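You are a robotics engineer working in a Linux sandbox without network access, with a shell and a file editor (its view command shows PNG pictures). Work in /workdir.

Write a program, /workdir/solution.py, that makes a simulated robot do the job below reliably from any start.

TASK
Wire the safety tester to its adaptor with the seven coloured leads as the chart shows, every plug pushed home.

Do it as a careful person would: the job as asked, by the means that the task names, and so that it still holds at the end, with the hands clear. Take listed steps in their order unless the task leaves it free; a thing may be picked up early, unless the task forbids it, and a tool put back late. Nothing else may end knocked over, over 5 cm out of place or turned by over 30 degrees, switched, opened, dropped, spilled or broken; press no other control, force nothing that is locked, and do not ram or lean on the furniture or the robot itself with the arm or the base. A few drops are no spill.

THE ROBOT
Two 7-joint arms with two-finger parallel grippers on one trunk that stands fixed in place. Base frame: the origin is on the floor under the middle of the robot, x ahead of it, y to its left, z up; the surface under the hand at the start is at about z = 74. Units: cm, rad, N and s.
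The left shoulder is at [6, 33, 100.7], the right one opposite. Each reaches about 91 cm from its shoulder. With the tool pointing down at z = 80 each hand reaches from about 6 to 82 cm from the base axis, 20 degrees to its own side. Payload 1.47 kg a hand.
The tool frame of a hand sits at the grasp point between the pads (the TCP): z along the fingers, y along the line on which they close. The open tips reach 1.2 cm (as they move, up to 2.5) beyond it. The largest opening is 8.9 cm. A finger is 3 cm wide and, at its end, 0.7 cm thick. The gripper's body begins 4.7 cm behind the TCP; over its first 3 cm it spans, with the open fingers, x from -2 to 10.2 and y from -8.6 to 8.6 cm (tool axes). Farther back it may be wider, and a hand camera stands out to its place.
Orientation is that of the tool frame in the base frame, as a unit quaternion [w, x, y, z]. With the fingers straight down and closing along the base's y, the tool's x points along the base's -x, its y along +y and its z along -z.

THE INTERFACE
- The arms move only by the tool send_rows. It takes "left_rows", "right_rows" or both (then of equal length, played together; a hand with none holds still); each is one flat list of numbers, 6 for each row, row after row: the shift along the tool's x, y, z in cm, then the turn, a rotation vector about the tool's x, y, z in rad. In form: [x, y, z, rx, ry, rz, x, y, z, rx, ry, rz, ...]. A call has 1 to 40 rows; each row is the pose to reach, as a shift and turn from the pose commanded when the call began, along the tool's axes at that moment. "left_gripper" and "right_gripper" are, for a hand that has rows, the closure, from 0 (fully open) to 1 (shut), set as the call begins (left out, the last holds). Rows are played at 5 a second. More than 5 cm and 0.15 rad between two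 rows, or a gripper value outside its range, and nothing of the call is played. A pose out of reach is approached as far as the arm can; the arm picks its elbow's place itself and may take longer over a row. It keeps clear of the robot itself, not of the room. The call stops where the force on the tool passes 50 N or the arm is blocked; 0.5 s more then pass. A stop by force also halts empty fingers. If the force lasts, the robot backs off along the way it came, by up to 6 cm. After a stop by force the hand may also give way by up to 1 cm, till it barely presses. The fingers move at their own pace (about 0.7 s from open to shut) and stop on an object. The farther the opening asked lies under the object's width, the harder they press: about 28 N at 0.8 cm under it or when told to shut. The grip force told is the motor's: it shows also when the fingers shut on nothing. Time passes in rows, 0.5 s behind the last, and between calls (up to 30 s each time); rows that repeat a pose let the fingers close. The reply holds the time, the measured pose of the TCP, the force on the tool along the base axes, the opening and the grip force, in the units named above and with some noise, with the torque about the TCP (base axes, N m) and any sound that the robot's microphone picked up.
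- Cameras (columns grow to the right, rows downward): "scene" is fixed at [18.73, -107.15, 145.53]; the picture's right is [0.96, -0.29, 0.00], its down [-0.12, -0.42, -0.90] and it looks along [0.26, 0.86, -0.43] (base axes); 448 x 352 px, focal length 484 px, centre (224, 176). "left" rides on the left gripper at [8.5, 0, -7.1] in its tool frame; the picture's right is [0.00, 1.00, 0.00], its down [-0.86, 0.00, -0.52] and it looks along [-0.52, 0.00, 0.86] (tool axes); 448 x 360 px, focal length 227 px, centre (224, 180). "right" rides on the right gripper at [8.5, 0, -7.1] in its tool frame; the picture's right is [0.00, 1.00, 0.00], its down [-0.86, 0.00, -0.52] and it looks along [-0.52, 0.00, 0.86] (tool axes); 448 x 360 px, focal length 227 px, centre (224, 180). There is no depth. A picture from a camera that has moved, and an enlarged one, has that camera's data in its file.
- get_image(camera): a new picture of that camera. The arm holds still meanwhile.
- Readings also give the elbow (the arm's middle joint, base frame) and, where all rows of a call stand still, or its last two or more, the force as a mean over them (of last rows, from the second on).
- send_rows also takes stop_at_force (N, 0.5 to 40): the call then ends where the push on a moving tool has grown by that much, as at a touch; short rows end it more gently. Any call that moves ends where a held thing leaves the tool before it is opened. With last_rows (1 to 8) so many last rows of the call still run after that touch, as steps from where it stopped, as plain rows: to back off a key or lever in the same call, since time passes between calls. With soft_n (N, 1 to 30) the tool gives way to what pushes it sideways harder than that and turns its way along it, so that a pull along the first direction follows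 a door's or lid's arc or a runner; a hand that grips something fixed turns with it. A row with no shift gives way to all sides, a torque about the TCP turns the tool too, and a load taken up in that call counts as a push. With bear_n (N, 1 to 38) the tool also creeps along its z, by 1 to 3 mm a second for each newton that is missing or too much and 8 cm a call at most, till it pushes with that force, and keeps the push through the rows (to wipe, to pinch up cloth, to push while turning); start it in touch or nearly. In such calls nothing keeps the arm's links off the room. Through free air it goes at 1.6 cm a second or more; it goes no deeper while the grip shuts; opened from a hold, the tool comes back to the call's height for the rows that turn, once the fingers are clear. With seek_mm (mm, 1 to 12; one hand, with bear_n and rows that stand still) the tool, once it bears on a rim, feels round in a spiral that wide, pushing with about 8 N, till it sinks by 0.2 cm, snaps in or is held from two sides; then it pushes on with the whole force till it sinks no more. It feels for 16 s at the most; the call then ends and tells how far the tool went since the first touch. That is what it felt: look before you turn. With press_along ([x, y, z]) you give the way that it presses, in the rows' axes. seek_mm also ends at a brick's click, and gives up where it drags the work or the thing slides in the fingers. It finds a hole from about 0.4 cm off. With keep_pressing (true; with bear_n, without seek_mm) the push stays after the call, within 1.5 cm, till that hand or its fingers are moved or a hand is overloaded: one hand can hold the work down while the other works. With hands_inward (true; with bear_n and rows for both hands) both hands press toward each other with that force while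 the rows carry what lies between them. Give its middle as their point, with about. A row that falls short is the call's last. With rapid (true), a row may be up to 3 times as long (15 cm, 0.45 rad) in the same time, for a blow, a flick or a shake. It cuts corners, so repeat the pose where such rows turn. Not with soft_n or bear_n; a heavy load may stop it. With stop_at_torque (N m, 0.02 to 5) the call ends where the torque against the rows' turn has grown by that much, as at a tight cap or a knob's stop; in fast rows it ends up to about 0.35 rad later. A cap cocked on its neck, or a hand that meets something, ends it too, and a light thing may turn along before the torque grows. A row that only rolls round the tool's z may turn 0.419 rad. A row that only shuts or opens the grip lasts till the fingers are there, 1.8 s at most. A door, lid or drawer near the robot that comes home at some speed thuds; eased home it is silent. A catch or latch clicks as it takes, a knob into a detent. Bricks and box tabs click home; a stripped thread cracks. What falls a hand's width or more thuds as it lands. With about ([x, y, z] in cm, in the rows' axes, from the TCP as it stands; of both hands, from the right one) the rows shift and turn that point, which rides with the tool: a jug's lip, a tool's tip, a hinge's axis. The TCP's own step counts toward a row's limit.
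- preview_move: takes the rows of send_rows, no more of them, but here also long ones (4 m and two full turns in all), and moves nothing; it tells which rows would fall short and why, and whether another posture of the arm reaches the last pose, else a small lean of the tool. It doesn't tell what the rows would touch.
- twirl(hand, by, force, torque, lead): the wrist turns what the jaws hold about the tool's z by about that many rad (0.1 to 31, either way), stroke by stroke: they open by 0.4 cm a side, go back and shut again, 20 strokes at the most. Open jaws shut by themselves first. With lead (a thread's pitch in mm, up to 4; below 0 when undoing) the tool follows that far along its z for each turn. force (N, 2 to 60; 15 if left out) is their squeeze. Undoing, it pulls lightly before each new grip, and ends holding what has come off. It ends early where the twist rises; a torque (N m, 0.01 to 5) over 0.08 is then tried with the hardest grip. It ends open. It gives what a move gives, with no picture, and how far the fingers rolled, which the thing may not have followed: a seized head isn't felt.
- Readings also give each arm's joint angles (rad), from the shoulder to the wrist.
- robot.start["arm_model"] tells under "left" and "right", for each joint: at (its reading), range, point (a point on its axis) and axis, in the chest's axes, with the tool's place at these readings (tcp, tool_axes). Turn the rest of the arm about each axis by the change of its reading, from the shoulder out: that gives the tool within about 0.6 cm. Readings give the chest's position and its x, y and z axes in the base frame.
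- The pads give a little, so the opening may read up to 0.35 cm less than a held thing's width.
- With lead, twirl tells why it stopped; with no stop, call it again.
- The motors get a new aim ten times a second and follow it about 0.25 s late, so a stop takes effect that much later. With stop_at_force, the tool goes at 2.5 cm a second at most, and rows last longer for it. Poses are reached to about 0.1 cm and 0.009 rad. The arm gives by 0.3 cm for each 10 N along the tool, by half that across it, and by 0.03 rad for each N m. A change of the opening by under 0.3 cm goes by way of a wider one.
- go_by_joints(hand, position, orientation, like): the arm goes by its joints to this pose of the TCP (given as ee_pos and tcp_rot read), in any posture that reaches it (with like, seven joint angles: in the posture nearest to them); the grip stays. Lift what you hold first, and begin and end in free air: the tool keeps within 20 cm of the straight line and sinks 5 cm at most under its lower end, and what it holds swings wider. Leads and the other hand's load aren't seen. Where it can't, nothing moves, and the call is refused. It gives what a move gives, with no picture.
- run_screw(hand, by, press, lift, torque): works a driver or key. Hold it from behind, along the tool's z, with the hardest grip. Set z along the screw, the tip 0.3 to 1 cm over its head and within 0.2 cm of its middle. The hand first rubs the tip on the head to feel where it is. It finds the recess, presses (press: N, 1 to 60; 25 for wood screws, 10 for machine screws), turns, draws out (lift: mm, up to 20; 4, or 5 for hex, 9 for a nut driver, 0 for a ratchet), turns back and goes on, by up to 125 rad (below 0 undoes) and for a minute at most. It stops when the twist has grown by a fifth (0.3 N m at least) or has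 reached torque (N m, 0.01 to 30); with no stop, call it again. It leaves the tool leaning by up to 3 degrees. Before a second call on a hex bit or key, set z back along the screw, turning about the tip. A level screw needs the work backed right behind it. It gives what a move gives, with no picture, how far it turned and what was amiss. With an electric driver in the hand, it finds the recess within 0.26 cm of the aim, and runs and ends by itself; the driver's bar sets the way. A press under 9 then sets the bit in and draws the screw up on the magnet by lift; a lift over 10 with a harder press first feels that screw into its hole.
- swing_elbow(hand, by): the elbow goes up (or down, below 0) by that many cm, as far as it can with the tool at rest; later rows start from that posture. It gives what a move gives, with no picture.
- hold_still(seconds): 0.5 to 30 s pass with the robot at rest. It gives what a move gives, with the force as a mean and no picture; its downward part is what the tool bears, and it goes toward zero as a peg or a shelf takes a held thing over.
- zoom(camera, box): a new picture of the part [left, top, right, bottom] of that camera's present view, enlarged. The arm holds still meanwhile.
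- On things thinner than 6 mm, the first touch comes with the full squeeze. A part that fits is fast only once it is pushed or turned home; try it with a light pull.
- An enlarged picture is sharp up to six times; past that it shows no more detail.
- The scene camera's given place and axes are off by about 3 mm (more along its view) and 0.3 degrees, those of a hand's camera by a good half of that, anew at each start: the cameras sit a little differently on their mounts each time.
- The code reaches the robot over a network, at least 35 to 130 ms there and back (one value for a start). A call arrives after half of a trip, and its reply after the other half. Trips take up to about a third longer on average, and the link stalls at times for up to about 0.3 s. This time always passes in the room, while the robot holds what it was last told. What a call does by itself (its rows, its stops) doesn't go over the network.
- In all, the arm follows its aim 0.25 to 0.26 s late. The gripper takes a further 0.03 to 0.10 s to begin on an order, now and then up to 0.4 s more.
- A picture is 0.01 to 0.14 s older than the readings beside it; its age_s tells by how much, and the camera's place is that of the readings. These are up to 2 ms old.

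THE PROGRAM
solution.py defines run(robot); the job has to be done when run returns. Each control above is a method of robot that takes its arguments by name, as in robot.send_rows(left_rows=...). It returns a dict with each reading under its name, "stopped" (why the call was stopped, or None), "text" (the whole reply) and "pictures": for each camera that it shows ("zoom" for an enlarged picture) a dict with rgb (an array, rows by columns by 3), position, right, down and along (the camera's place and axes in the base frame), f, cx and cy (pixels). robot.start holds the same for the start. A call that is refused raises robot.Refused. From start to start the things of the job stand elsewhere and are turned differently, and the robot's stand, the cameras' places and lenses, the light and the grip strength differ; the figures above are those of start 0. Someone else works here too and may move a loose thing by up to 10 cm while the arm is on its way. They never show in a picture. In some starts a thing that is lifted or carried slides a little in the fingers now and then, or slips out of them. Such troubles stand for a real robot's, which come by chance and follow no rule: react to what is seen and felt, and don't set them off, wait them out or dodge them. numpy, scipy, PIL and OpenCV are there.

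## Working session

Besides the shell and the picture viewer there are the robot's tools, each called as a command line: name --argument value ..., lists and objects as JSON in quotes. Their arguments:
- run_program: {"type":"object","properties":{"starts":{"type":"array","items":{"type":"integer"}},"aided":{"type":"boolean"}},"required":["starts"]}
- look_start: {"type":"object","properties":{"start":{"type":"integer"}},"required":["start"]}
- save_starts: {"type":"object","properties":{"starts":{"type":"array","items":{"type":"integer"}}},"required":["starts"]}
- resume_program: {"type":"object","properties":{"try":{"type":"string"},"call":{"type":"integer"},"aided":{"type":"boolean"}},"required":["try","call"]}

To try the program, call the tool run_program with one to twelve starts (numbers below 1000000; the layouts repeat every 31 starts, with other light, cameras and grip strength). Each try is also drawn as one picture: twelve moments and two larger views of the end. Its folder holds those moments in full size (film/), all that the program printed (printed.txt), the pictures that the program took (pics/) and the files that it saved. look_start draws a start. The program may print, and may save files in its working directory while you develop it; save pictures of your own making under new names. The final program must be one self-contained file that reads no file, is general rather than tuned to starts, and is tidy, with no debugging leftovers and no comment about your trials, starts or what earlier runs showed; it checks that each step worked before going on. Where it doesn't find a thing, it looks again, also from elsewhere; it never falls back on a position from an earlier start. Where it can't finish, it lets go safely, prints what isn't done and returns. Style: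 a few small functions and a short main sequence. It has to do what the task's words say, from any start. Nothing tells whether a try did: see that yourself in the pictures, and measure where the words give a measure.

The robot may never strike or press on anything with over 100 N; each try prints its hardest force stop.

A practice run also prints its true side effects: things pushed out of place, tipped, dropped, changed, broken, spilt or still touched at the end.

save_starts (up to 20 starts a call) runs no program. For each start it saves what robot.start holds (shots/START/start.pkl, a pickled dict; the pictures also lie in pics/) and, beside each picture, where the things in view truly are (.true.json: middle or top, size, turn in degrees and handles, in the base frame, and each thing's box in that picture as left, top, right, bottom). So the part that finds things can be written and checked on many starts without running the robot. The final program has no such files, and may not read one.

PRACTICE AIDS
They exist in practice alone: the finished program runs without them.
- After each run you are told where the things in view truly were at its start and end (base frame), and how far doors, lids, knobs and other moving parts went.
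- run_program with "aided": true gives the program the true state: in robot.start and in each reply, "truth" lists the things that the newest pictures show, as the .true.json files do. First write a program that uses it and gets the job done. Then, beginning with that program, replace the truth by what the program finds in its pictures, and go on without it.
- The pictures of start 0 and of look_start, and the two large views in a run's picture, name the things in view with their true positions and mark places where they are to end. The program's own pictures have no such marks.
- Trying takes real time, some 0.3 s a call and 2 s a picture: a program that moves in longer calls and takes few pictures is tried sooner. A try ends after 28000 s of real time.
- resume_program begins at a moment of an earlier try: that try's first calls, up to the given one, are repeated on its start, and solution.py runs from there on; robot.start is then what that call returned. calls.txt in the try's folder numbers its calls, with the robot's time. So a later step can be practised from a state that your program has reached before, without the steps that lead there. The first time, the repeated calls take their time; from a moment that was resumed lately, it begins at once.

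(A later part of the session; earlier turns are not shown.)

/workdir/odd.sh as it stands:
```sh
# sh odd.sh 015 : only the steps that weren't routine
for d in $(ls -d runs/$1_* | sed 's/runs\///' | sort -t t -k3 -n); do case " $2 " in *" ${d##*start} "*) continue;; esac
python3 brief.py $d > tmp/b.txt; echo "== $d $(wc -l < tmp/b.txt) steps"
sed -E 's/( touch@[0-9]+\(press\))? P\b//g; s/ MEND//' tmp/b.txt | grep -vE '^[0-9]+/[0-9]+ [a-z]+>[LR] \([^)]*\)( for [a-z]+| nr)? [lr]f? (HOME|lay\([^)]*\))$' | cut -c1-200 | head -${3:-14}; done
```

View /workdir/tmp/a.png

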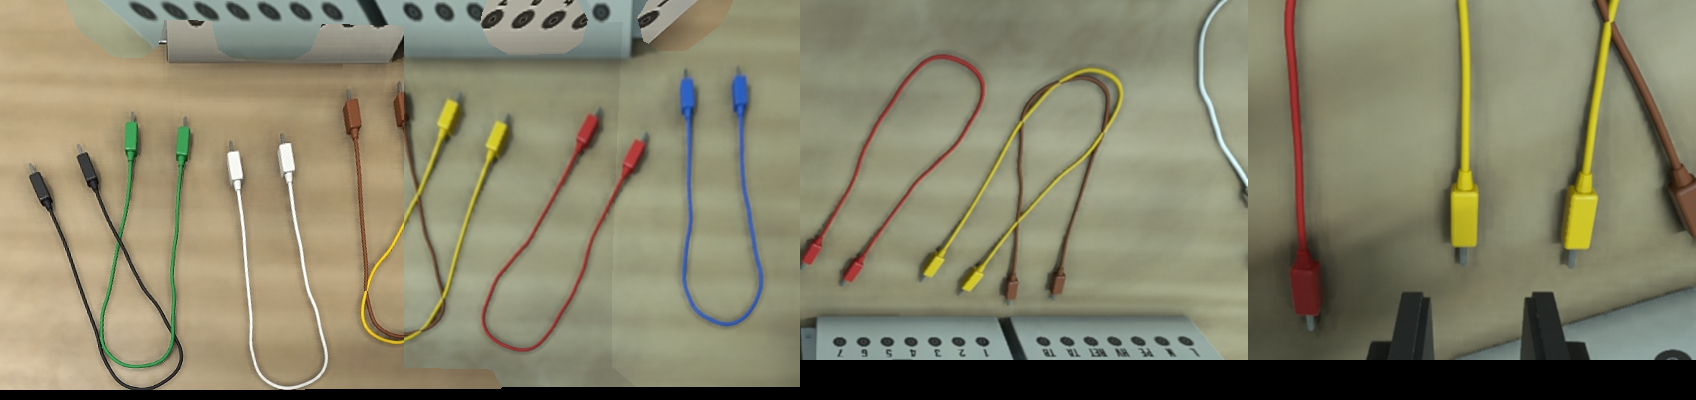

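run_program --starts '[103,104,105,106,107,108,109,110,111,113,114,115]'

```text
start 103: the program ran to its end; ended at 1009 s after 581 calls; force stops 0; side effects: none; picture: runs/028_start103/film.png
truly, at the start (base frame, cm): brown test lead middle [41.1, 8.0, 74.3]; brown test plug middle [54.6, 7.5, 74.6], turned -101.0 degrees; brown test plug middle [53.6, 2.4, 74.6], turned -105.0 degrees; blue test lead middle [51.7, -31.8, 74.2]; blue test plug middle [64.9, -28.3, 74.6], turned -86.0 degrees; blue test plug middle [65.2, -33.5, 74.6], turned -86.0 degrees; green test lead middle [46.3, 21.3, 74.2]; green test plug middle [58.1, 28.3, 74.6], turned -71.0 degrees; green test plug middle [59.7, 23.3, 74.6], turned -73.0 degrees; red test lead middle [47.8, -17.5, 74.2]; red test plug middle [61.3, -19.3, 74.6], turned -109.0 degrees; red test plug middle [59.7, -24.2, 74.6], turned -109.0 degrees; black test lead middle [40.7, 39.2, 74.2]; black test plug middle [54.3, 39.3, 74.6], turned -100.0 degrees; black test plug middle [53.4, 34.2, 74.6], turned -100.0 degrees; yellow test lead middle [42.9, -6.9, 74.2]
truly, at the end (base frame, cm): brown test lead middle [52.7, 10.6, 75.9]; brown test plug middle [63.6, 25.4, 78.5], turned -90.0 degrees; brown test plug middle [63.6, -4.2, 78.5], turned -90.0 degrees; blue test lead middle [51.3, 11.3, 76.2]; blue test plug middle [63.6, 22.6, 78.5], turned -90.0 degrees; blue test plug middle [63.6, 1.4, 78.5], turned -90.0 degrees; green test lead middle [52.5, 4.9, 76.6]; green test plug middle [63.6, 19.7, 78.5], turned -89.0 degrees; green test plug middle [63.6, -9.8, 78.5], turned -90.0 degrees; red test lead middle [51.0, 7.4, 75.9]; red test plug middle [63.6, 17.0, 78.5],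 turned -90.0 degrees; red test plug middle [63.6, -1.4, 78.5], turned -89.0 degrees; black test lead middle [52.6, -0.6, 76.6]; black test plug middle [63.6, 14.2, 78.5], turned -90.0 degrees; black test plug middle [63.6, -15.4, 78.5], turned -89.0 degrees; yellow test lead middle [51.1, 1.9, 75.9]
All fourteen plugs are home.

start 104: the program ran to its end; ended at 1205 s after 699 calls; force stops 0; side effects: none; picture: runs/028_start104/film.png
truly, at the start (base frame, cm): brown test lead middle [45.6, 0.6, 74.4]; brown test plug middle [58.9, 2.9, 74.6], turned -90.0 degrees; brown test plug middle [58.9, -2.1, 74.6], turned -96.0 degrees; blue test lead middle [44.4, -25.4, 74.2]; blue test plug middle [57.2, -30.1, 74.6], turned -122.0 degrees; blue test plug middle [54.4, -34.6, 74.6], turned -122.0 degrees; green test lead middle [37.8, 20.7, 74.3]; green test plug middle [51.2, 22.9, 74.6], turned -92.0 degrees; green test plug middle [51.1, 17.7, 74.6], turned -92.0 degrees; red test lead middle [35.1, -13.9, 74.2]; red test plug middle [48.5, -11.9, 74.6], turned -93.0 degrees; red test plug middle [48.3, -17.1, 74.6], turned -93.0 degrees; black test lead middle [56.7, 31.1, 74.2]; black test plug middle [68.7, 35.2, 74.6], turned -68.0 degrees; black test plug middle [70.7, 30.3, 74.6], turned -68.0 degrees; yellow test lead middle [47.1, -5.8, 74.2]
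truly, at the end (base frame, cm): brown test lead middle [52.8, 5.6, 75.9]; brown test plug middle [63.6, 20.4, 78.5], turned -90.0 degrees; brown test plug middle [63.6, -9.2, 78.5], turned -89.0 degrees; blue test lead middle [51.2, 6.8, 76.2]; blue test plug middle [63.6, 17.6, 78.5], turned -89.0 degrees; blue test plug middle [63.6, -3.6, 78.5], turned -91.0 degrees; green test lead middle [52.6, 0.0, 76.3]; green test plug middle [63.6, 14.8, 78.5], turned -90.0 degrees; green test plug middle [63.6, -14.8, 78.5], turned -89.0 degrees; red test lead middle [51.0, 2.6, 76.2]; red test plug middle [63.6, 12.0, 78.5], turned -90.0 degrees; red test plug middle [63.6, -6.4, 78.5], turned -89.0 degrees; black test lead middle [52.8, -4.8, 76.4]; black test plug middle [63.6, 9.2, 78.5], turned -90.0 degrees; black test plug middle [63.6, -20.4, 78.5], turned -89.0 degrees; yellow test lead middle [51.2, -2.7, 75.7]
All fourteen plugs are home.

start 105: the program ran to its end; ended at 956 s after 573 calls; force stops 0; side effects: none; picture: runs/028_start105/film.png
truly, at the start (base frame, cm): brown test lead middle [41.1, -10.1, 74.3]; brown test plug middle [53.2, -3.7, 74.6], turned -73.0 degrees; brown test plug middle [54.6, -8.8, 74.6], turned -76.0 degrees; blue test lead middle [39.8, -42.5, 74.2]; blue test plug middle [52.2, -37.0, 74.6], turned -77.0 degrees; blue test plug middle [53.4, -42.1, 74.6], turned -77.0 degrees; green test lead middle [43.9, 21.1, 74.2]; green test plug middle [57.1, 18.0, 74.6], turned -115.0 degrees; green test plug middle [54.9, 13.2, 74.6], turned -115.0 degrees; red test lead middle [46.7, -21.1, 74.2]; red test plug middle [60.1, -23.7, 74.6], turned -113.0 degrees; red test plug middle [58.0, -28.5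, 74.6], turned -113.0 degrees; black test lead middle [45.6, 36.3, 74.2]; black test plug middle [58.2, 31.0, 74.6], turned -124.0 degrees; black test plug middle [55.3, 26.7, 74.6], turned -124.0 degrees; yellow test lead middle [37.2, -18.5, 74.4]
truly, at the end (base frame, cm): brown test lead middle [52.9, 0.1, 76.1]; brown test plug middle [63.6, 15.4, 78.5], turned -89.0 degrees; brown test plug middle [63.6, -14.2, 78.5], turned -89.0 degrees; blue test lead middle [51.2, 1.6, 76.5]; blue test plug middle [63.6, 12.6, 78.5], turned -90.0 degrees; blue test plug middle [63.6, -8.6, 78.5], turned -90.0 degrees; green test lead middle [53.1, -3.6, 76.2]; green test plug middle [63.6, 9.8, 78.5], turned -90.0 degrees; green test plug middle [63.6, -19.8, 78.5], turned -90.0 degrees; red test lead middle [51.6, -3.5, 77.0]; red test plug middle [63.6, 7.0, 78.5], turned 169.0 degrees; red test plug middle [63.6, -11.4, 78.5], turned -90.0 degrees; black test lead middle [53.6, -9.2, 76.0]; black test plug middle [63.6, 4.2, 78.5], turned -90.0 degrees; black test plug middle [63.6, -25.4, 78.5], turned -90.0 degrees; yellow test lead middle [51.9, -7.7, 76.8]
All fourteen plugs are home.

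start 106: the program ran to its end; ended at 841 s after 501 calls; force stops 0; side effects: none; picture: runs/028_start106/film.png
truly, at the start (base frame, cm): brown test lead middle [42.7, 5.6, 74.2]; brown test plug middle [55.7, 4.7, 74.6], turned -104.0 degrees; brown test plug middle [55.5, -0.6, 74.6], turned -110.0 degrees; blue test lead middle [52.1, -37.0, 74.2]; blue test plug middle [65.3, -33.7, 74.6], turned -87.0 degrees; blue test plug middle [65.6, -38.9, 74.6], turned -87.0 degrees; green test lead middle [61.8, 25.9, 74.4]; green test plug middle [70.8, 36.5, 74.6], turned -69.0 degrees; green test plug middle [72.7, 31.7, 74.6], turned -69.0 degrees; red test lead middle [41.5, -12.5, 74.3]; red test plug middle [54.4, -17.4, 74.6], turned -120.0 degrees; red test plug middle [51.4, -21.5, 74.6], turned -124.0 degrees; black test lead middle [50.8, 37.5, 74.2]; black test plug middle [63.7, 33.1, 74.6], turned -120.0 degrees; black test plug middle [61.2, 28.6, 74.6], turned -120.0 degrees; yellow test lead middle [39.7, -10.5, 74.4]
truly, at the end (base frame, cm): brown test lead middle [57.8, 5.8, 75.8]; brown test plug middle [68.6, 20.4, 78.5], turned -90.0 degrees; brown test plug middle [68.6, -9.2, 78.5], turned -90.0 degrees; blue test lead middle [56.3, 6.4, 76.1]; blue test plug middle [68.6, 17.6, 78.5], turned -90.0 degrees; blue test plug middle [68.6, -3.6, 78.5], turned -90.0 degrees; green test lead middle [58.1, 0.6, 77.1]; green test plug middle [68.6, 14.8, 78.5], turned 90.0 degrees; green test plug middle [68.6, -14.8, 78.5], turned 101.0 degrees; red test lead middle [59.3, 1.9, 76.4]; red test plug middle [68.6, 12.0, 78.5], turned -89.0 degrees; red test plug middle [68.6, -6.4, 78.5], turned 90.0 degrees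; black test lead middle [57.6, -5.5, 76.5]; black test plug middle [68.6, 9.2, 78.5], turned -90.0 degrees; black test plug middle [68.6, -20.4, 78.5], turned -90.0 degrees; yellow test lead middle [56.1, -2.3, 75.7]
All fourteen plugs are home.

start 107: the program ran to its end; ended at 1732 s after 1089 calls; force stops 0; side effects: none; picture: runs/028_start107/film.png
truly, at the start (base frame, cm): brown test lead middle [40.6, 3.6, 74.2]; brown test plug middle [54.2, 3.2, 74.6], turned -103.0 degrees; brown test plug middle [53.0, -1.9, 74.6], turned -103.0 degrees; blue test lead middle [43.9, -32.9, 74.2]; blue test plug middle [57.4, -34.3, 74.6], turned -107.0 degrees; blue test plug middle [55.9, -39.3, 74.6], turned -107.0 degrees; green test lead middle [39.3, 14.6, 74.3]; green test plug middle [51.0, 21.8, 74.6], turned -69.0 degrees; green test plug middle [52.6, 16.9, 74.6], turned -75.0 degrees; red test lead middle [40.9, -16.5, 74.4]; red test plug middle [53.4, -22.0, 74.6], turned -126.0 degrees; red test plug middle [50.4, -26.2, 74.6], turned -126.0 degrees; black test lead middle [48.1, 35.5, 74.2]; black test plug middle [61.0, 31.0, 74.6], turned -120.0 degrees; black test plug middle [58.4, 26.5, 74.6], turned -120.0 degrees; yellow test lead middle [46.0, -11.9, 74.2]
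truly, at the end (base frame, cm): brown test lead middle [53.5, 6.5, 76.0]; brown test plug middle [63.6, 20.4, 78.5], turned -90.0 degrees; brown test plug middle [63.6, -9.2, 78.5], turned -90.0 degrees; blue test lead middle [51.4, 6.2, 76.1]; blue test plug middle [63.6, 17.6, 78.5], turned -90.0 degrees; blue test plug middle [63.6, -3.6, 78.5], turned -90.0 degrees; green test lead middle [57.6, 0.0, 77.5]; green test plug middle [63.6, -14.8, 78.5], turned -47.0 degrees; green test plug middle [63.6, 14.7, 78.5], turned 91.0 degrees; red test lead middle [51.0, 3.1, 76.1]; red test plug middle [63.6, 11.9, 78.5], turned -89.0 degrees; red test plug middle [63.6, -6.4, 78.5], turned -89.0 degrees; black test lead middle [54.9, -4.3, 78.2]; black test plug middle [63.6, 9.2, 78.5], turned 90.0 degrees; black test plug middle [63.6, -20.4, 78.5], turned 95.0 degrees; yellow test lead middle [51.1, -2.4, 75.9]
All fourteen plugs are home.

start 108: the program ran to its end; ended at 1384 s after 778 calls; force stops 1, the hardest at 50 N; side effects: none; picture: runs/028_start108/film.png
truly, at the start (base frame, cm): brown test lead middle [48.5, -10.6, 74.3]; brown test plug middle [61.5, -14.7, 74.6], turned -119.0 degrees; brown test plug middle [59.1, -19.2, 74.6], turned -118.0 degrees; blue test lead middle [54.2, -45.8, 74.2]; blue test plug middle [67.6, -48.1, 74.6], turned -111.0 degrees; blue test plug middle [65.8, -53.0, 74.6], turned -111.0 degrees; green test lead middle [47.0, 8.0, 74.2]; green test plug middle [60.5, 7.3, 74.6], turned -104.0 degrees; green test plug middle [59.3, 2.2, 74.6], turned -104.0 degrees; red test lead middle [40.5, -35.9, 74.2]; red test plug middle [53.3, -31.4, 74.6], turned -81.0 degrees; red test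 plug middle [54.1, -36.5, 74.6], turned -81.0 degrees; black test lead middle [37.9, 6.7, 74.2]; black test plug middle [50.4, 12.1, 74.6], turned -76.0 degrees; black test plug middle [51.1, 8.5, 74.6], turned -75.0 degrees; yellow test lead middle [48.6, -26.5, 74.2]
truly, at the end (base frame, cm): brown test lead middle [59.4, -10.5, 76.0]; brown test plug middle [68.6, 5.4, 78.5], turned -148.0 degrees; brown test plug middle [68.6, -24.3, 78.5], turned -89.0 degrees; blue test lead middle [56.4, -8.8, 76.0]; blue test plug middle [68.6, 2.6, 78.5], turned -90.0 degrees; blue test plug middle [68.6, -18.6, 78.5], turned -90.0 degrees; green test lead middle [57.6, -14.8, 76.2]; green test plug middle [68.6, -0.2, 78.5], turned -89.0 degrees; green test plug middle [68.6, -29.8, 78.5], turned -90.0 degrees; red test lead middle [57.3, -15.9, 75.9]; red test plug middle [68.6, -3.1, 78.5], turned -89.0 degrees; red test plug middle [68.6, -21.5, 78.5], turned -89.0 degrees; black test lead middle [58.1, -18.8, 76.7]; black test plug middle [68.6, -5.8, 78.5], turned -90.0 degrees; black test plug middle [68.6, -35.4, 78.5], turned -90.0 degrees; yellow test lead middle [56.4, -19.1, 75.7]
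All fourteen plugs are home.

start 109: the program ran to its end; ended at 1112 s after 631 calls; force stops 0; side effects: none; picture: runs/028_start109/film.png
truly, at the start (base frame, cm): brown test lead middle [41.3, -10.0, 74.2]; brown test plug middle [54.5, -13.1, 74.6], turned -114.0 degrees; brown test plug middle [52.4, -17.8, 74.6], turned -114.0 degrees; blue test lead middle [33.7, -51.8, 74.2]; blue test plug middle [44.6, -43.7, 74.6], turned -64.0 degrees; blue test plug middle [46.8, -48.4, 74.6], turned -65.0 degrees; green test lead middle [44.1, 1.7, 74.4]; green test plug middle [56.8, 7.2, 74.6], turned -77.0 degrees; green test plug middle [57.5, 1.9, 74.6], turned -76.0 degrees; red test lead middle [46.7, -42.3, 74.2]; red test plug middle [58.4, -35.3, 74.6], turned -70.0 degrees; red test plug middle [60.2, -40.2, 74.6], turned -70.0 degrees; black test lead middle [35.8, 7.7, 74.2]; black test plug middle [48.8, 11.6, 74.6], turned -84.0 degrees; black test plug middle [49.3, 6.5, 74.6], turned -83.0 degrees; yellow test lead middle [37.5, -21.9, 74.2]
truly, at the end (base frame, cm): brown test lead middle [52.7, -9.3, 76.0]; brown test plug middle [63.6, 5.4, 78.5], turned -89.0 degrees; brown test plug middle [63.6, -24.2, 78.5], turned -91.0 degrees; blue test lead middle [51.6, -10.1, 76.6]; blue test plug middle [63.6, 2.5, 78.5], turned -89.0 degrees; blue test plug middle [63.6, -18.6, 78.5], turned -91.0 degrees; green test lead middle [52.8, -15.3, 76.6]; green test plug middle [63.6, -0.3, 78.5], turned -89.0 degrees; green test plug middle [63.6, -29.8, 78.5], turned -89.0 degrees; red test lead middle [51.0, -12.4, 75.9]; red test plug middle [63.6, -3.0, 78.5], turned -90.0 degrees; red test plug middle [63.6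, -21.4, 78.5], turned -90.0 degrees; black test lead middle [52.5, -20.6, 76.9]; black test plug middle [63.6, -5.9, 78.5], turned -89.0 degrees; black test plug middle [63.6, -35.4, 78.5], turned -89.0 degrees; yellow test lead middle [51.1, -17.3, 75.8]
All fourteen plugs are home.

start 110: the program ran to its end; ended at 1210 s after 664 calls; force stops 0; side effects: none; picture: runs/028_start110/film.png
truly, at the start (base frame, cm): brown test lead middle [46.9, -11.6, 74.3]; brown test plug middle [59.9, -7.9, 74.6], turned -77.0 degrees; brown test plug middle [60.4, -13.0, 74.6], turned -89.0 degrees; blue test lead middle [54.9, -41.0, 74.2]; blue test plug middle [68.4, -42.6, 74.6], turned -108.0 degrees; blue test plug middle [66.9, -47.5, 74.6], turned -108.0 degrees; green test lead middle [52.1, 19.1, 74.2]; green test plug middle [65.3, 15.8, 74.6], turned -115.0 degrees; green test plug middle [63.1, 11.1, 74.6], turned -115.0 degrees; red test lead middle [49.0, -27.0, 74.3]; red test plug middle [61.9, -29.3, 74.6], turned -110.0 degrees; red test plug middle [61.0, -34.5, 74.6], turned -111.0 degrees; black test lead middle [42.6, 26.4, 74.3]; black test plug middle [55.9, 23.7, 74.6], turned -113.0 degrees; black test plug middle [53.9, 18.9, 74.6], turned -113.0 degrees; yellow test lead middle [42.7, -18.5, 74.3]
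truly, at the end (base frame, cm): brown test lead middle [57.7, -4.3, 76.0]; brown test plug middle [68.6, 10.4, 78.5], turned -90.0 degrees; brown test plug middle [68.6, -19.2, 78.5], turned -90.0 degrees; blue test lead middle [56.4, -3.9, 76.1]; blue test plug middle [68.6, 7.6, 78.5], turned -90.0 degrees; blue test plug middle [68.6, -13.6, 78.5], turned -91.0 degrees; green test lead middle [58.0, -10.4, 76.8]; green test plug middle [68.6, 4.7, 78.5], turned 92.0 degrees; green test plug middle [68.6, -24.8, 78.5], turned -89.0 degrees; red test lead middle [58.2, -9.9, 77.1]; red test plug middle [68.6, 2.0, 78.5], turned 90.0 degrees; red test plug middle [68.6, -16.4, 78.5], turned 13.0 degrees; black test lead middle [57.8, -14.8, 76.7]; black test plug middle [68.6, -0.9, 78.5], turned -89.0 degrees; black test plug middle [68.6, -30.4, 78.5], turned -90.0 degrees; yellow test lead middle [56.3, -11.8, 75.8]
All fourteen plugs are home.

start 111: the program ran to its end; ended at 1175 s after 643 calls; force stops 0; side effects: none; picture: runs/028_start111/film.png
truly, at the start (base frame, cm): brown test lead middle [45.2, -4.7, 74.3]; brown test plug middle [58.9, -4.3, 74.6], turned -97.0 degrees; brown test plug middle [58.0, -9.1, 74.6], turned -100.0 degrees; blue test lead middle [62.8, -34.3, 74.2]; blue test plug middle [75.7, -38.5, 74.6], turned -119.0 degrees; blue test plug middle [73.2, -43.1, 74.6], turned -119.0 degrees; green test lead middle [48.5, 10.5, 74.2]; green test plug middle [58.8, 19.4, 74.6], turned -59.0 degrees; green test plug middle [61.4, 14.9, 74.6], turned -62.0 degrees; red test lead middle [35.9, -13.5, 74.0]; red test plug middle [49.1, -10.3, 74.6], turned -87.0 degrees; red test plug middle [49.3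, -15.5, 74.6], turned -87.0 degrees; black test lead middle [54.5, 24.4, 74.2]; black test plug middle [67.3, 28.9, 74.6], turned -82.0 degrees; black test plug middle [68.1, 23.7, 74.6], turned -82.0 degrees; yellow test lead middle [44.0, -14.6, 74.3]
truly, at the end (base frame, cm): brown test lead middle [57.8, 0.4, 75.9]; brown test plug middle [68.6, 15.4, 78.5], turned -90.0 degrees; brown test plug middle [68.6, -14.2, 78.5], turned -89.0 degrees; blue test lead middle [56.4, 1.2, 76.4]; blue test plug middle [68.6, 12.6, 78.5], turned -88.0 degrees; blue test plug middle [68.6, -8.6, 78.5], turned -90.0 degrees; green test lead middle [57.6, -5.1, 76.4]; green test plug middle [68.6, 9.8, 78.5], turned -90.0 degrees; green test plug middle [68.6, -19.8, 78.5], turned -89.0 degrees; red test lead middle [56.1, -1.9, 75.8]; red test plug middle [68.6, 7.0, 78.5], turned -90.0 degrees; red test plug middle [68.6, -11.4, 78.5], turned -90.0 degrees; black test lead middle [57.7, -10.8, 76.3]; black test plug middle [68.6, 4.2, 78.5], turned -89.0 degrees; black test plug middle [68.6, -25.4, 78.5], turned -90.0 degrees; yellow test lead middle [56.0, -9.0, 76.3]
All fourteen plugs are home.

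start 113: the program ran to its end; ended at 948 s after 575 calls; force stops 0; side effects: none; picture: runs/028_start113/film.png
truly, at the start (base frame, cm): brown test lead middle [34.5, -4.0, 74.2]; brown test plug middle [47.7, -6.8, 74.6], turned -112.0 degrees; brown test plug middle [45.8, -11.6, 74.6], turned -113.0 degrees; blue test lead middle [43.1, -35.6, 74.3]; blue test plug middle [55.3, -41.8, 74.6], turned -128.0 degrees; blue test plug middle [52.1, -45.9, 74.6], turned -126.0 degrees; green test lead middle [34.8, 16.1, 74.3]; green test plug middle [48.0, 12.9, 74.6], turned -114.0 degrees; green test plug middle [45.9, 8.1, 74.6], turned -116.0 degrees; red test lead middle [41.9, -35.7, 74.4]; red test plug middle [54.8, -30.8, 74.6], turned -82.0 degrees; red test plug middle [55.5, -36.0, 74.6], turned -81.0 degrees; black test lead middle [34.2, 23.5, 74.2]; black test plug middle [47.7, 22.2, 74.6], turned -105.0 degrees; black test plug middle [46.2, 17.3, 74.6], turned -109.0 degrees; yellow test lead middle [43.1, -16.0, 74.2]
truly, at the end (base frame, cm): brown test lead middle [47.9, -4.3, 75.6]; brown test plug middle [58.6, 10.4, 78.5], turned -90.0 degrees; brown test plug middle [58.6, -19.2, 78.5], turned -90.0 degrees; blue test lead middle [48.1, -3.9, 77.1]; blue test plug middle [58.6, 7.6, 78.5], turned -90.0 degrees; blue test plug middle [58.6, -13.6, 78.5], turned -90.0 degrees; green test lead middle [47.8, -9.1, 76.1]; green test plug middle [58.6, 4.8, 78.5], turned -91.0 degrees; green test plug middle [58.6, -24.8, 78.5], turned -89.0 degrees; red test lead middle [46.8, -4.7, 75.6]; red test plug middle [58.6, 2.0, 78.5], turned -89.0 degrees; red test plug middle [58.6, -16.4, 78.5], turned -90.0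 degrees; black test lead middle [47.6, -15.5, 76.4]; black test plug middle [58.6, -0.8, 78.5], turned -90.0 degrees; black test plug middle [58.6, -30.4, 78.5], turned -90.0 degrees; yellow test lead middle [47.9, -14.4, 75.6]
All fourteen plugs are home.

start 114: the program ran to its end; ended at 1291 s after 728 calls; force stops 0; side effects: none; picture: runs/028_start114/film.png
truly, at the start (base frame, cm): brown test lead middle [42.1, -12.5, 74.3]; brown test plug middle [51.6, -2.8, 74.6], turned -57.0 degrees; brown test plug middle [54.6, -7.0, 74.6], turned -55.0 degrees; blue test lead middle [38.9, -38.1, 74.4]; blue test plug middle [52.3, -37.3, 74.6], turned -95.0 degrees; blue test plug middle [52.0, -42.6, 74.6], turned -95.0 degrees; green test lead middle [39.2, 14.8, 74.3]; green test plug middle [52.2, 19.3, 74.6], turned -82.0 degrees; green test plug middle [52.7, 14.0, 74.6], turned -81.0 degrees; red test lead middle [38.3, -30.3, 74.2]; red test plug middle [50.0, -23.7, 74.6], turned -70.0 degrees; red test plug middle [51.9, -28.4, 74.6], turned -80.0 degrees; black test lead middle [29.8, 23.1, 74.2]; black test plug middle [42.9, 27.0, 74.6], turned -85.0 degrees; black test plug middle [43.4, 21.8, 74.6], turned -85.0 degrees; yellow test lead middle [37.8, -8.9, 74.3]
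truly, at the end (base frame, cm): brown test lead middle [48.4, 0.2, 76.7]; brown test plug middle [58.6, 15.4, 78.5], turned -89.0 degrees; brown test plug middle [58.6, -14.2, 78.5], turned -90.0 degrees; blue test lead middle [46.2, 1.7, 76.5]; blue test plug middle [58.6, 12.6, 78.5], turned -89.0 degrees; blue test plug middle [58.6, -8.6, 78.5], turned -90.0 degrees; green test lead middle [48.3, -3.7, 77.9]; green test plug middle [58.6, 9.8, 78.5], turned 91.0 degrees; green test plug middle [58.6, -19.8, 78.5], turned -118.0 degrees; red test lead middle [46.7, -5.0, 76.2]; red test plug middle [58.6, 7.0, 78.5], turned -90.0 degrees; red test plug middle [58.6, -11.4, 78.5], turned -90.0 degrees; black test lead middle [47.6, -10.6, 76.6]; black test plug middle [58.6, 4.2, 78.5], turned -89.0 degrees; black test plug middle [58.6, -25.4, 78.5], turned -90.0 degrees; yellow test lead middle [46.7, -8.1, 75.9]
All fourteen plugs are home.

start 115: the program ran to its end; ended at 3140 s after 1982 calls; force stops 1, the hardest at 52 N; side effects: st white lead a on the floor; picture: runs/028_start115/film.png
truly, at the start (base frame, cm): brown test lead middle [41.4, -6.4, 74.4]; brown test plug middle [55.5, -5.4, 74.6], turned -98.0 degrees; brown test plug middle [54.0, -9.8, 74.6], turned -92.0 degrees; blue test lead middle [54.3, -52.0, 74.2]; blue test plug middle [66.5, -45.8, 74.6], turned -74.0 degrees; blue test plug middle [67.9, -50.8, 74.6], turned -74.0 degrees; green test lead middle [45.2, 11.1, 74.2]; green test plug middle [58.7, 12.5, 74.6], turned -95.0 degrees; green test plug middle [58.3, 7.3, 74.6], turned -95.0 degrees; red test lead middle [45.4, -38.5, 74.2]; red test plug middle [56.2, -30.2, 74.6], turned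 -63.0 degrees; red test plug middle [58.5, -34.8, 74.6], turned -63.0 degrees; black test lead middle [51.6, 22.6, 74.2]; black test plug middle [64.7, 26.3, 74.6], turned -85.0 degrees; black test plug middle [65.1, 21.1, 74.6], turned -85.0 degrees; yellow test lead middle [50.9, -14.3, 74.2]
truly, at the end (base frame, cm): brown test lead middle [57.9, -3.5, 75.9]; brown test plug middle [68.6, 10.4, 78.5], turned -90.0 degrees; brown test plug middle [68.6, -19.2, 78.5], turned -91.0 degrees; blue test lead middle [54.3, -52.0, 74.2]; blue test plug middle [66.5, -45.8, 74.6], turned -74.0 degrees; blue test plug middle [67.9, -50.8, 74.6], turned -74.0 degrees; green test lead middle [50.3, 8.0, 75.2]; green test plug middle [68.6, 4.8, 78.5], turned -90.0 degrees; green test plug middle [49.2, -3.9, 74.6], turned -127.0 degrees; red test lead middle [45.4, -38.5, 74.2]; red test plug middle [56.2, -30.2, 74.6], turned -63.0 degrees; red test plug middle [58.5, -34.8, 74.6], turned -63.0 degrees; black test lead middle [51.6, 22.6, 74.2]; black test plug middle [64.7, 26.3, 74.6], turned -85.0 degrees; black test plug middle [65.2, 21.2, 74.6], turned -87.0 degrees; yellow test lead middle [57.2, -13.4, 75.8]
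Not plugged in: brown at the adaptor, blue at the tester, blue at the adaptor, green at the adaptor, red at the tester, red at the adaptor, black at the tester, black at the adaptor, yellow at the tester, yellow at the adaptor, white at the tester, white at the adaptor
```

```bash
cd /workdir && cp -r src src_v8 && ls runs | tail -15 && sh odd.sh 028 "" 30 | head -250
```

```text
027_start97
027_start98
027_start99
028_start103
028_start104
028_start105
028_start106
028_start107
028_start108
028_start109
028_start110
028_start111
028_start113
028_start114
028_start115
== 028_start103 28 steps
8/142 whi>R (50,14 0.2) for yel l T lay(44,20 0.7)
15/260 whi>R (45,22 0.8) nr l T lay(41,-5 -0.4)
16/275 whi>L (43,26 0.9) l T HOME
17/291 whi>R (42,-5 -0.9) r T HOME
== 028_start104 34 steps
4/75 whi>L (59,19 0.0) for bro nohand draw[8] g0.29 tow(51,19)
6/106 whi>R (59,13 0.0) for bro nohand draw[8] g0.25 tow(51,13)
12/203 yel>L (52,-12 -1.0) r noseek(0.6,0.2,-0.1) HOME
14/240 whi>R (53,23 0.6) nr l HIND1300 hold0.0 lay(38,-3 -0.4)
15/256 whi>L (50,33 0.9) l touch@261(close_on) noseek(0.3,0.1,-0.4) lay(44,33 1.2)
19/332 gre>L (51,28 0.4) l noseek(0.2,-0.1,-0.0) HOME touch@347(let_go) HOOK
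21/373 bla>R (70,30 0.3) nr nohand draw[6] touch@383(close_on) g0.27 tow(53,28)
22/392 bla>R (63,30 0.5) nr nohand draw[8] g0.27 tow(56,26)
23/405 bla>R (60,27 0.6) nr nohand draw[8] g0.26 tow(53,23)
25/435 bla>L (62,29 0.8) nohand draw[8] g0.16 tow(44,27)
== 028_start105 27 steps
12/211 whi>R (51,-16 -0.5) r noseek(-0.3,-0.2,-0.0) touch@225(press) HOME
== 028_start106 22 steps
13/235 gre>L (69,37 0.9) l noseek(-0.5,0.0,0.3) touch@251(press) HOME
17/312 bla>L (50,22 -0.1) l touch@317(close_on) HOME
== 028_start107 53 steps
2/45 whi>L (69,25 3.1) for bro nohand draw[0] none
3/50 whi>L (60,19 -0.0) for bro nohand draw[8] g0.29 tow(52,19)
5/81 whi>R (60,14 0.0) for bro nohand draw[8] g0.27 tow(52,14)
12/196 yel>R (56,-27 -0.8) r HIND2200 hold0.0 lay(55,-30 -0.9)
14/229 whi>R (53,23 0.7) nr l moved
17/273 whi>L (59,36 0.9) nr l HIND1100 hold0.0 lay(60,37 0.9)
23/386 gre>R (40,-5 -1.4) r noseek(-0.6,0.0,0.1) touch@400(press) HOME
27/460 bla>R (58,27 -0.3) nr nohand draw[8] touch@465(close_on) g0.27 tow(47,31)
28/475 bla>R (54,28 -0.3) nr lf movedNone
34/572 FARNone
35/587 FAR bla>R (54,28 -0.4) nr lf lay(39,8 1.8)
36/614 FAR bla>L (38,17 1.7) nr l draw[8] notow e0.0
37/633 FAR bla>R (40,7 -1.4) nr r lay(37,7 -1.3)
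38/660 FAR bla>L (34,23 1.9) nr l draw[8] notow e0.0
39/679 FAR bla>R (37,6 -1.4) nr r lay(39,2 -1.3)
40/705 FAR bla>L (34,19 1.9) nr l draw[8] g0.17 tow(55,24)
41/730 FAR bla>R (51,13 -2.5) nr l T HIND9900 hold0.0 touch@751(carry) lay(50,13 -2.6)FAILED
42/760 FAR bla>L (46,24 2.9) nr l T draw[8] none
43/775 FAR bla>R (51,13 -2.6) nr l T touch@794(carry) touch@795(carry) lay(38,1 -0.4)FAILED
44/804 FAR bla>L (42,37 1.9) nr l T draw[8] notow e0.0
45/824 bla>L (50,13 -2.6) for blu l T draw[8] touch@828(close_on) g0.22 tow(56,36)
49/892 FAR bla>R (55,29 -2.1) nr l T lay(38,7 -0.4)
50/921 FAR bla>L (39,35 1.6) l T draw[8] g0.21 tow(56,17)
51/945 bla>L (43,33 2.1) l T HOME
52/967 bla>R (40,6 -1.4) r T HOME
== 028_start108 35 steps
9/165 bro>L (53,8 1.1) l noseek(-0.7,-0.1,0.4) touch@181(press) STOP@184(carry>approach>ask) lay(55,5 0.9)FAILED
10/200 bro>L (57,7 1.1) l noseek(-0.5,0.0,0.6) touch@212(press) lay(58,4 0.9)
12/239 yel>L (58,-34 -0.5) r noseek(-0.6,0.1,-0.5) touch@255(press) HOME
20/388 whi>R (45,-13 -0.2) r noseek(-0.8,-0.2,0.3) touch@410(press) lay(43,-17 -0.5)
27/526 bla>L (48,12 0.6) r T HOME
28/545 bla>R (52,-13 -0.1) r T touch@552(take)
29/559 bla>R (52,-13 -0.3) r T touch@568(take)
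30/575 bla>R (52,-13 -0.2) r T draw[8] touch@580(close_on) g0.28 tow(40,-14)
31/589 bla>R (43,-15 -0.5) r T HOME
34/642 blu>L (44,-16 0.5) l HOME touch@721(close_on)
== 028_start109 28 steps
10/187 red>L (58,-35 0.3) nohand draw[8] g0.28 tow(49,-39)
11/202 red>L (55,-36 0.2) nohand draw[8] g0.30 tow(45,-38)
13/235 blu>L (49,-24 0.8) for red rf T lay(51,-38 3.0)
18/324 gre>R (53,9 0.3) nr l HIND2300 hold0.0 lay(39,-12 -0.7)
19/341 gre>L (53,14 0.7) r noseek(-0.7,0.1,0.3) touch@357(press) lay(50,17 0.7)
25/460 blu>L (52,-38 -0.1) nr r T lay(37,-17 0.0)
26/477 blu>R (47,-48 -0.5) r T HOME
27/494 blu>L (39,-16 0.5) l T HOME touch@547(close_on)
== 028_start110 34 steps
0/14 gre>L (65,16 -0.4) for bro l touch@18(close_on) g2.35
1/25 gre>L (65,16 -0.4) for bro l touch@29(close_on) g2.39
2/36 gre>L (65,16 -0.4) for bro l draw[8] g0.27 tow(57,27)
19/315 whi>R (47,-10 -2.0) r noseek(-0.2,0.1,0.4) HOME
25/423 bla>L (55,24 0.5) l T lay(55,15 -0.1)
26/438 bla>L (56,15 -0.0) r T HOME
27/455 bla>R (52,-7 -0.9) r T touch@459(close_on) g2.42
28/466 bla>R (53,-7 -0.8) r T touch@471(close_on) touch@475(take)
29/482 bla>R (53,-7 -0.9) r T draw[8] touch@486(close_on) g0.24 touch@489(draw_out) tow(41,-9)
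30/496 bla>R (50,-8 0.2) r T touch@501(close_on) HOME
== 028_start111 29 steps
9/162 whi>R (55,6 0.8) for red l T g1.34 touch@170(take)
10/177 whi>R (55,5 0.8) for red l T draw[8] g0.25 tow(40,15)
13/229 whi>R (48,9 -0.6) nr l T lay(43,-3 -0.4)
14/246 whi>L (46,19 -0.1) r T HOME
15/263 whi>R (44,-4 -1.0) r T HOME
21/364 bla>R (45,1 -0.8) r noseek(-0.3,-0.2,0.2) g1.68 touch@383(press) lay(42,-1 -1.0)
22/393 bla>R (44,-2 -1.2) r touch@398(close_on) noseek(-0.3,-0.1,0.2) g1.34 touch@414(press) lay(43,-3 -1.2)
23/424 bla>R (44,-4 -1.2) r noseek(-0.5,-0.1,-0.1) touch@439(press) HOME
== 028_start113 25 steps
8/154 yel>L (47,-21 -1.0) r g1.68 HOME
11/207 red>R (56,-35 -0.7) nohand draw[8] g0.69 tow(51,-30)
14/257 whi>L (41,20 0.7) r noseek(-0.2,0.1,-0.1) HOME
24/441 blu>L (35,-12 -0.2) l noseek(-0.8,-0.1,0.4) touch@455(press) HOME g1.37 touch@471(press) PRESS(yellow left 0.00) touch@477(close_on) touch@545(close_on)
== 028_start114 37 steps
2/47 whi>L (54,8 -3.0) for bro nohand draw[0] none
3/52 whi>L (54,8 -2.9) for bro nohand draw[0] none
4/57 whi>L (54,8 -3.0) for bro nohand draw[0] none
14/218 whi>R (54,8 -0.2) nr nohand draw[8] g0.20 tow(41,11)
15/233 whi>R (51,9 -0.2) nr l T touch@243(carry) lay(50,9 -0.2)FAILED
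16/251 whi>L (39,18 1.4) nr l T lay(39,16 1.3)
17/267 whi>R (51,9 -0.1) nr l T touch@276(carry) lay(49,9 -0.1)FAILED
18/284 whi>L (40,18 1.4) nr l T lay(43,15 1.2)
19/300 whi>L (43,16 1.1) nr l T touch@305(close_on) lay(34,15 1.3)
20/316 whi>L (35,16 1.6) nr l T lay(35,14 1.3)
21/332 whi>L (36,15 1.6) nr l T lay(39,11 1.3)
22/349 whi>L (39,13 1.4) nr l T lay(40,11 1.3)
23/366 whi>R (50,9 0.0) nr l T lay(33,-9 -0.7)
24/382 whi>L (42,13 1.6) l T HOME
25/401 whi>R (34,-9 -1.2) r T HOME
27/436 gre>L (42,24 1.1) l HIND5726 hold0.0 draw[8] g0.25 tow(33,17)
28/453 gre>L (33,20 1.0) l noseek(-1.1,-0.1,0.8) lay(35,16 0.7)
29/474 gre>L (37,17 0.6) l g1.72 HOME
36/599 blu>L (34,-7 1.2) l HOME g1.34 g1.32
== 028_start115 99 steps
13/230 whi>L (50,-9 -0.0) r T STOP@236(>take>close_on>ask) g0.01 g0.01 PRESS(yellow left 0.01) THUD@245 g0.01 PRESS(yellow left 0.01) g0.01 PRESS(white right 0.01) g0.01 PRESS(white right 0.01) g0.01 
14/310 FAR bro>R (59,-34 0.6) rf draw[8] g0.01 notow e1.0
15/334 FAR bro>R (60,-35 0.4) rf draw[8] g0.01 notow e1.0
16/358 FAR bro>R (59,-34 0.6) rf draw[8] notow e0.0
17/377 FAR bro>R (60,-35 0.3) rf draw[8] g0.01 notow e1.0
18/400 FAR bro>R (59,-34 0.6) rf draw[8] g0.01 notow e1.0
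19/424 FAR bro>R (59,-34 0.6) rf draw[8] notow e0.0
20/443 FAR bro>R (59,-34 0.6) rf draw[8] g0.01 notow e1.0
21/466 FAR bro>R (59,-34 0.6) rf draw[8] g0.01 notow e1.0
22/490 FAR bro>R (60,-35 0.2) rf draw[8] g0.01 notow e1.0
23/513 FAR bro>R (59,-34 0.6) rf draw[8] g0.01 notow e1.0
24/536 FAR bro>R (60,-35 0.2) rf draw[8] g0.01 notow e1.0
25/560 FAR bro>R (60,-35 0.2) rf draw[8] g0.01 notow e1.0
26/582 FAR bro>R (60,-35 0.2) rf draw[8] g0.01 notow e1.0
27/604 FAR bro>R (60,-35 0.1) r draw[8] g0.01 notow e1.0
28/627 FAR bro>R (60,-35 0.2) rf draw[8] g0.01 notow e1.0
29/651 FAR bro>R (60,-35 0.2) rf draw[8] g0.01 notow e1.0
30/673 FAR bro>R (60,-35 0.2) rf draw[8] notow e0.0
31/692 FAR bro>R (60,-35 0.2) rf draw[8] notow e0.0
32/711 FAR yel>L (65,-2 0.5) nohand draw[8] g0.01 notow e1.0
33/733 FAR yel>L (65,-2 0.5) nohand draw[8] g0.26 touch@749(draw_out) tow(48,-15)
34/756 FAR yel>L (65,-3 0.5) nohand draw[8] g0.29 touch@773(draw_out) tow(49,-17)
35/780 FAR yel>L (66,-3 0.5) nohand draw[8] g0.01 notow e1.0
36/804 FAR yel>L (66,-2 0.7) nohand draw[8] g0.01 notow e1.0
37/827 FAR yel>L (66,-3 0.5) nohand draw[8] g0.30 touch@844(draw_out) tow(49,-21)
38/852 FAR yel>L (65,-3 0.7) nohand draw[8] g0.01 notow e1.0
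39/874 FAR yel>L (65,-3 0.7) nohand draw[8] g0.01 notow e1.0
40/896 FAR yel>L (65,-3 0.7) nohand draw[8] g0.01 notow e1.0
41/918 FAR yel>L (65,-3 0.7) nohand draw[8] g0.01 notow e1.0
42/941 FAR yel>L (65,-3 0.7) nohand draw[8] g0.01 notow e1.0
```

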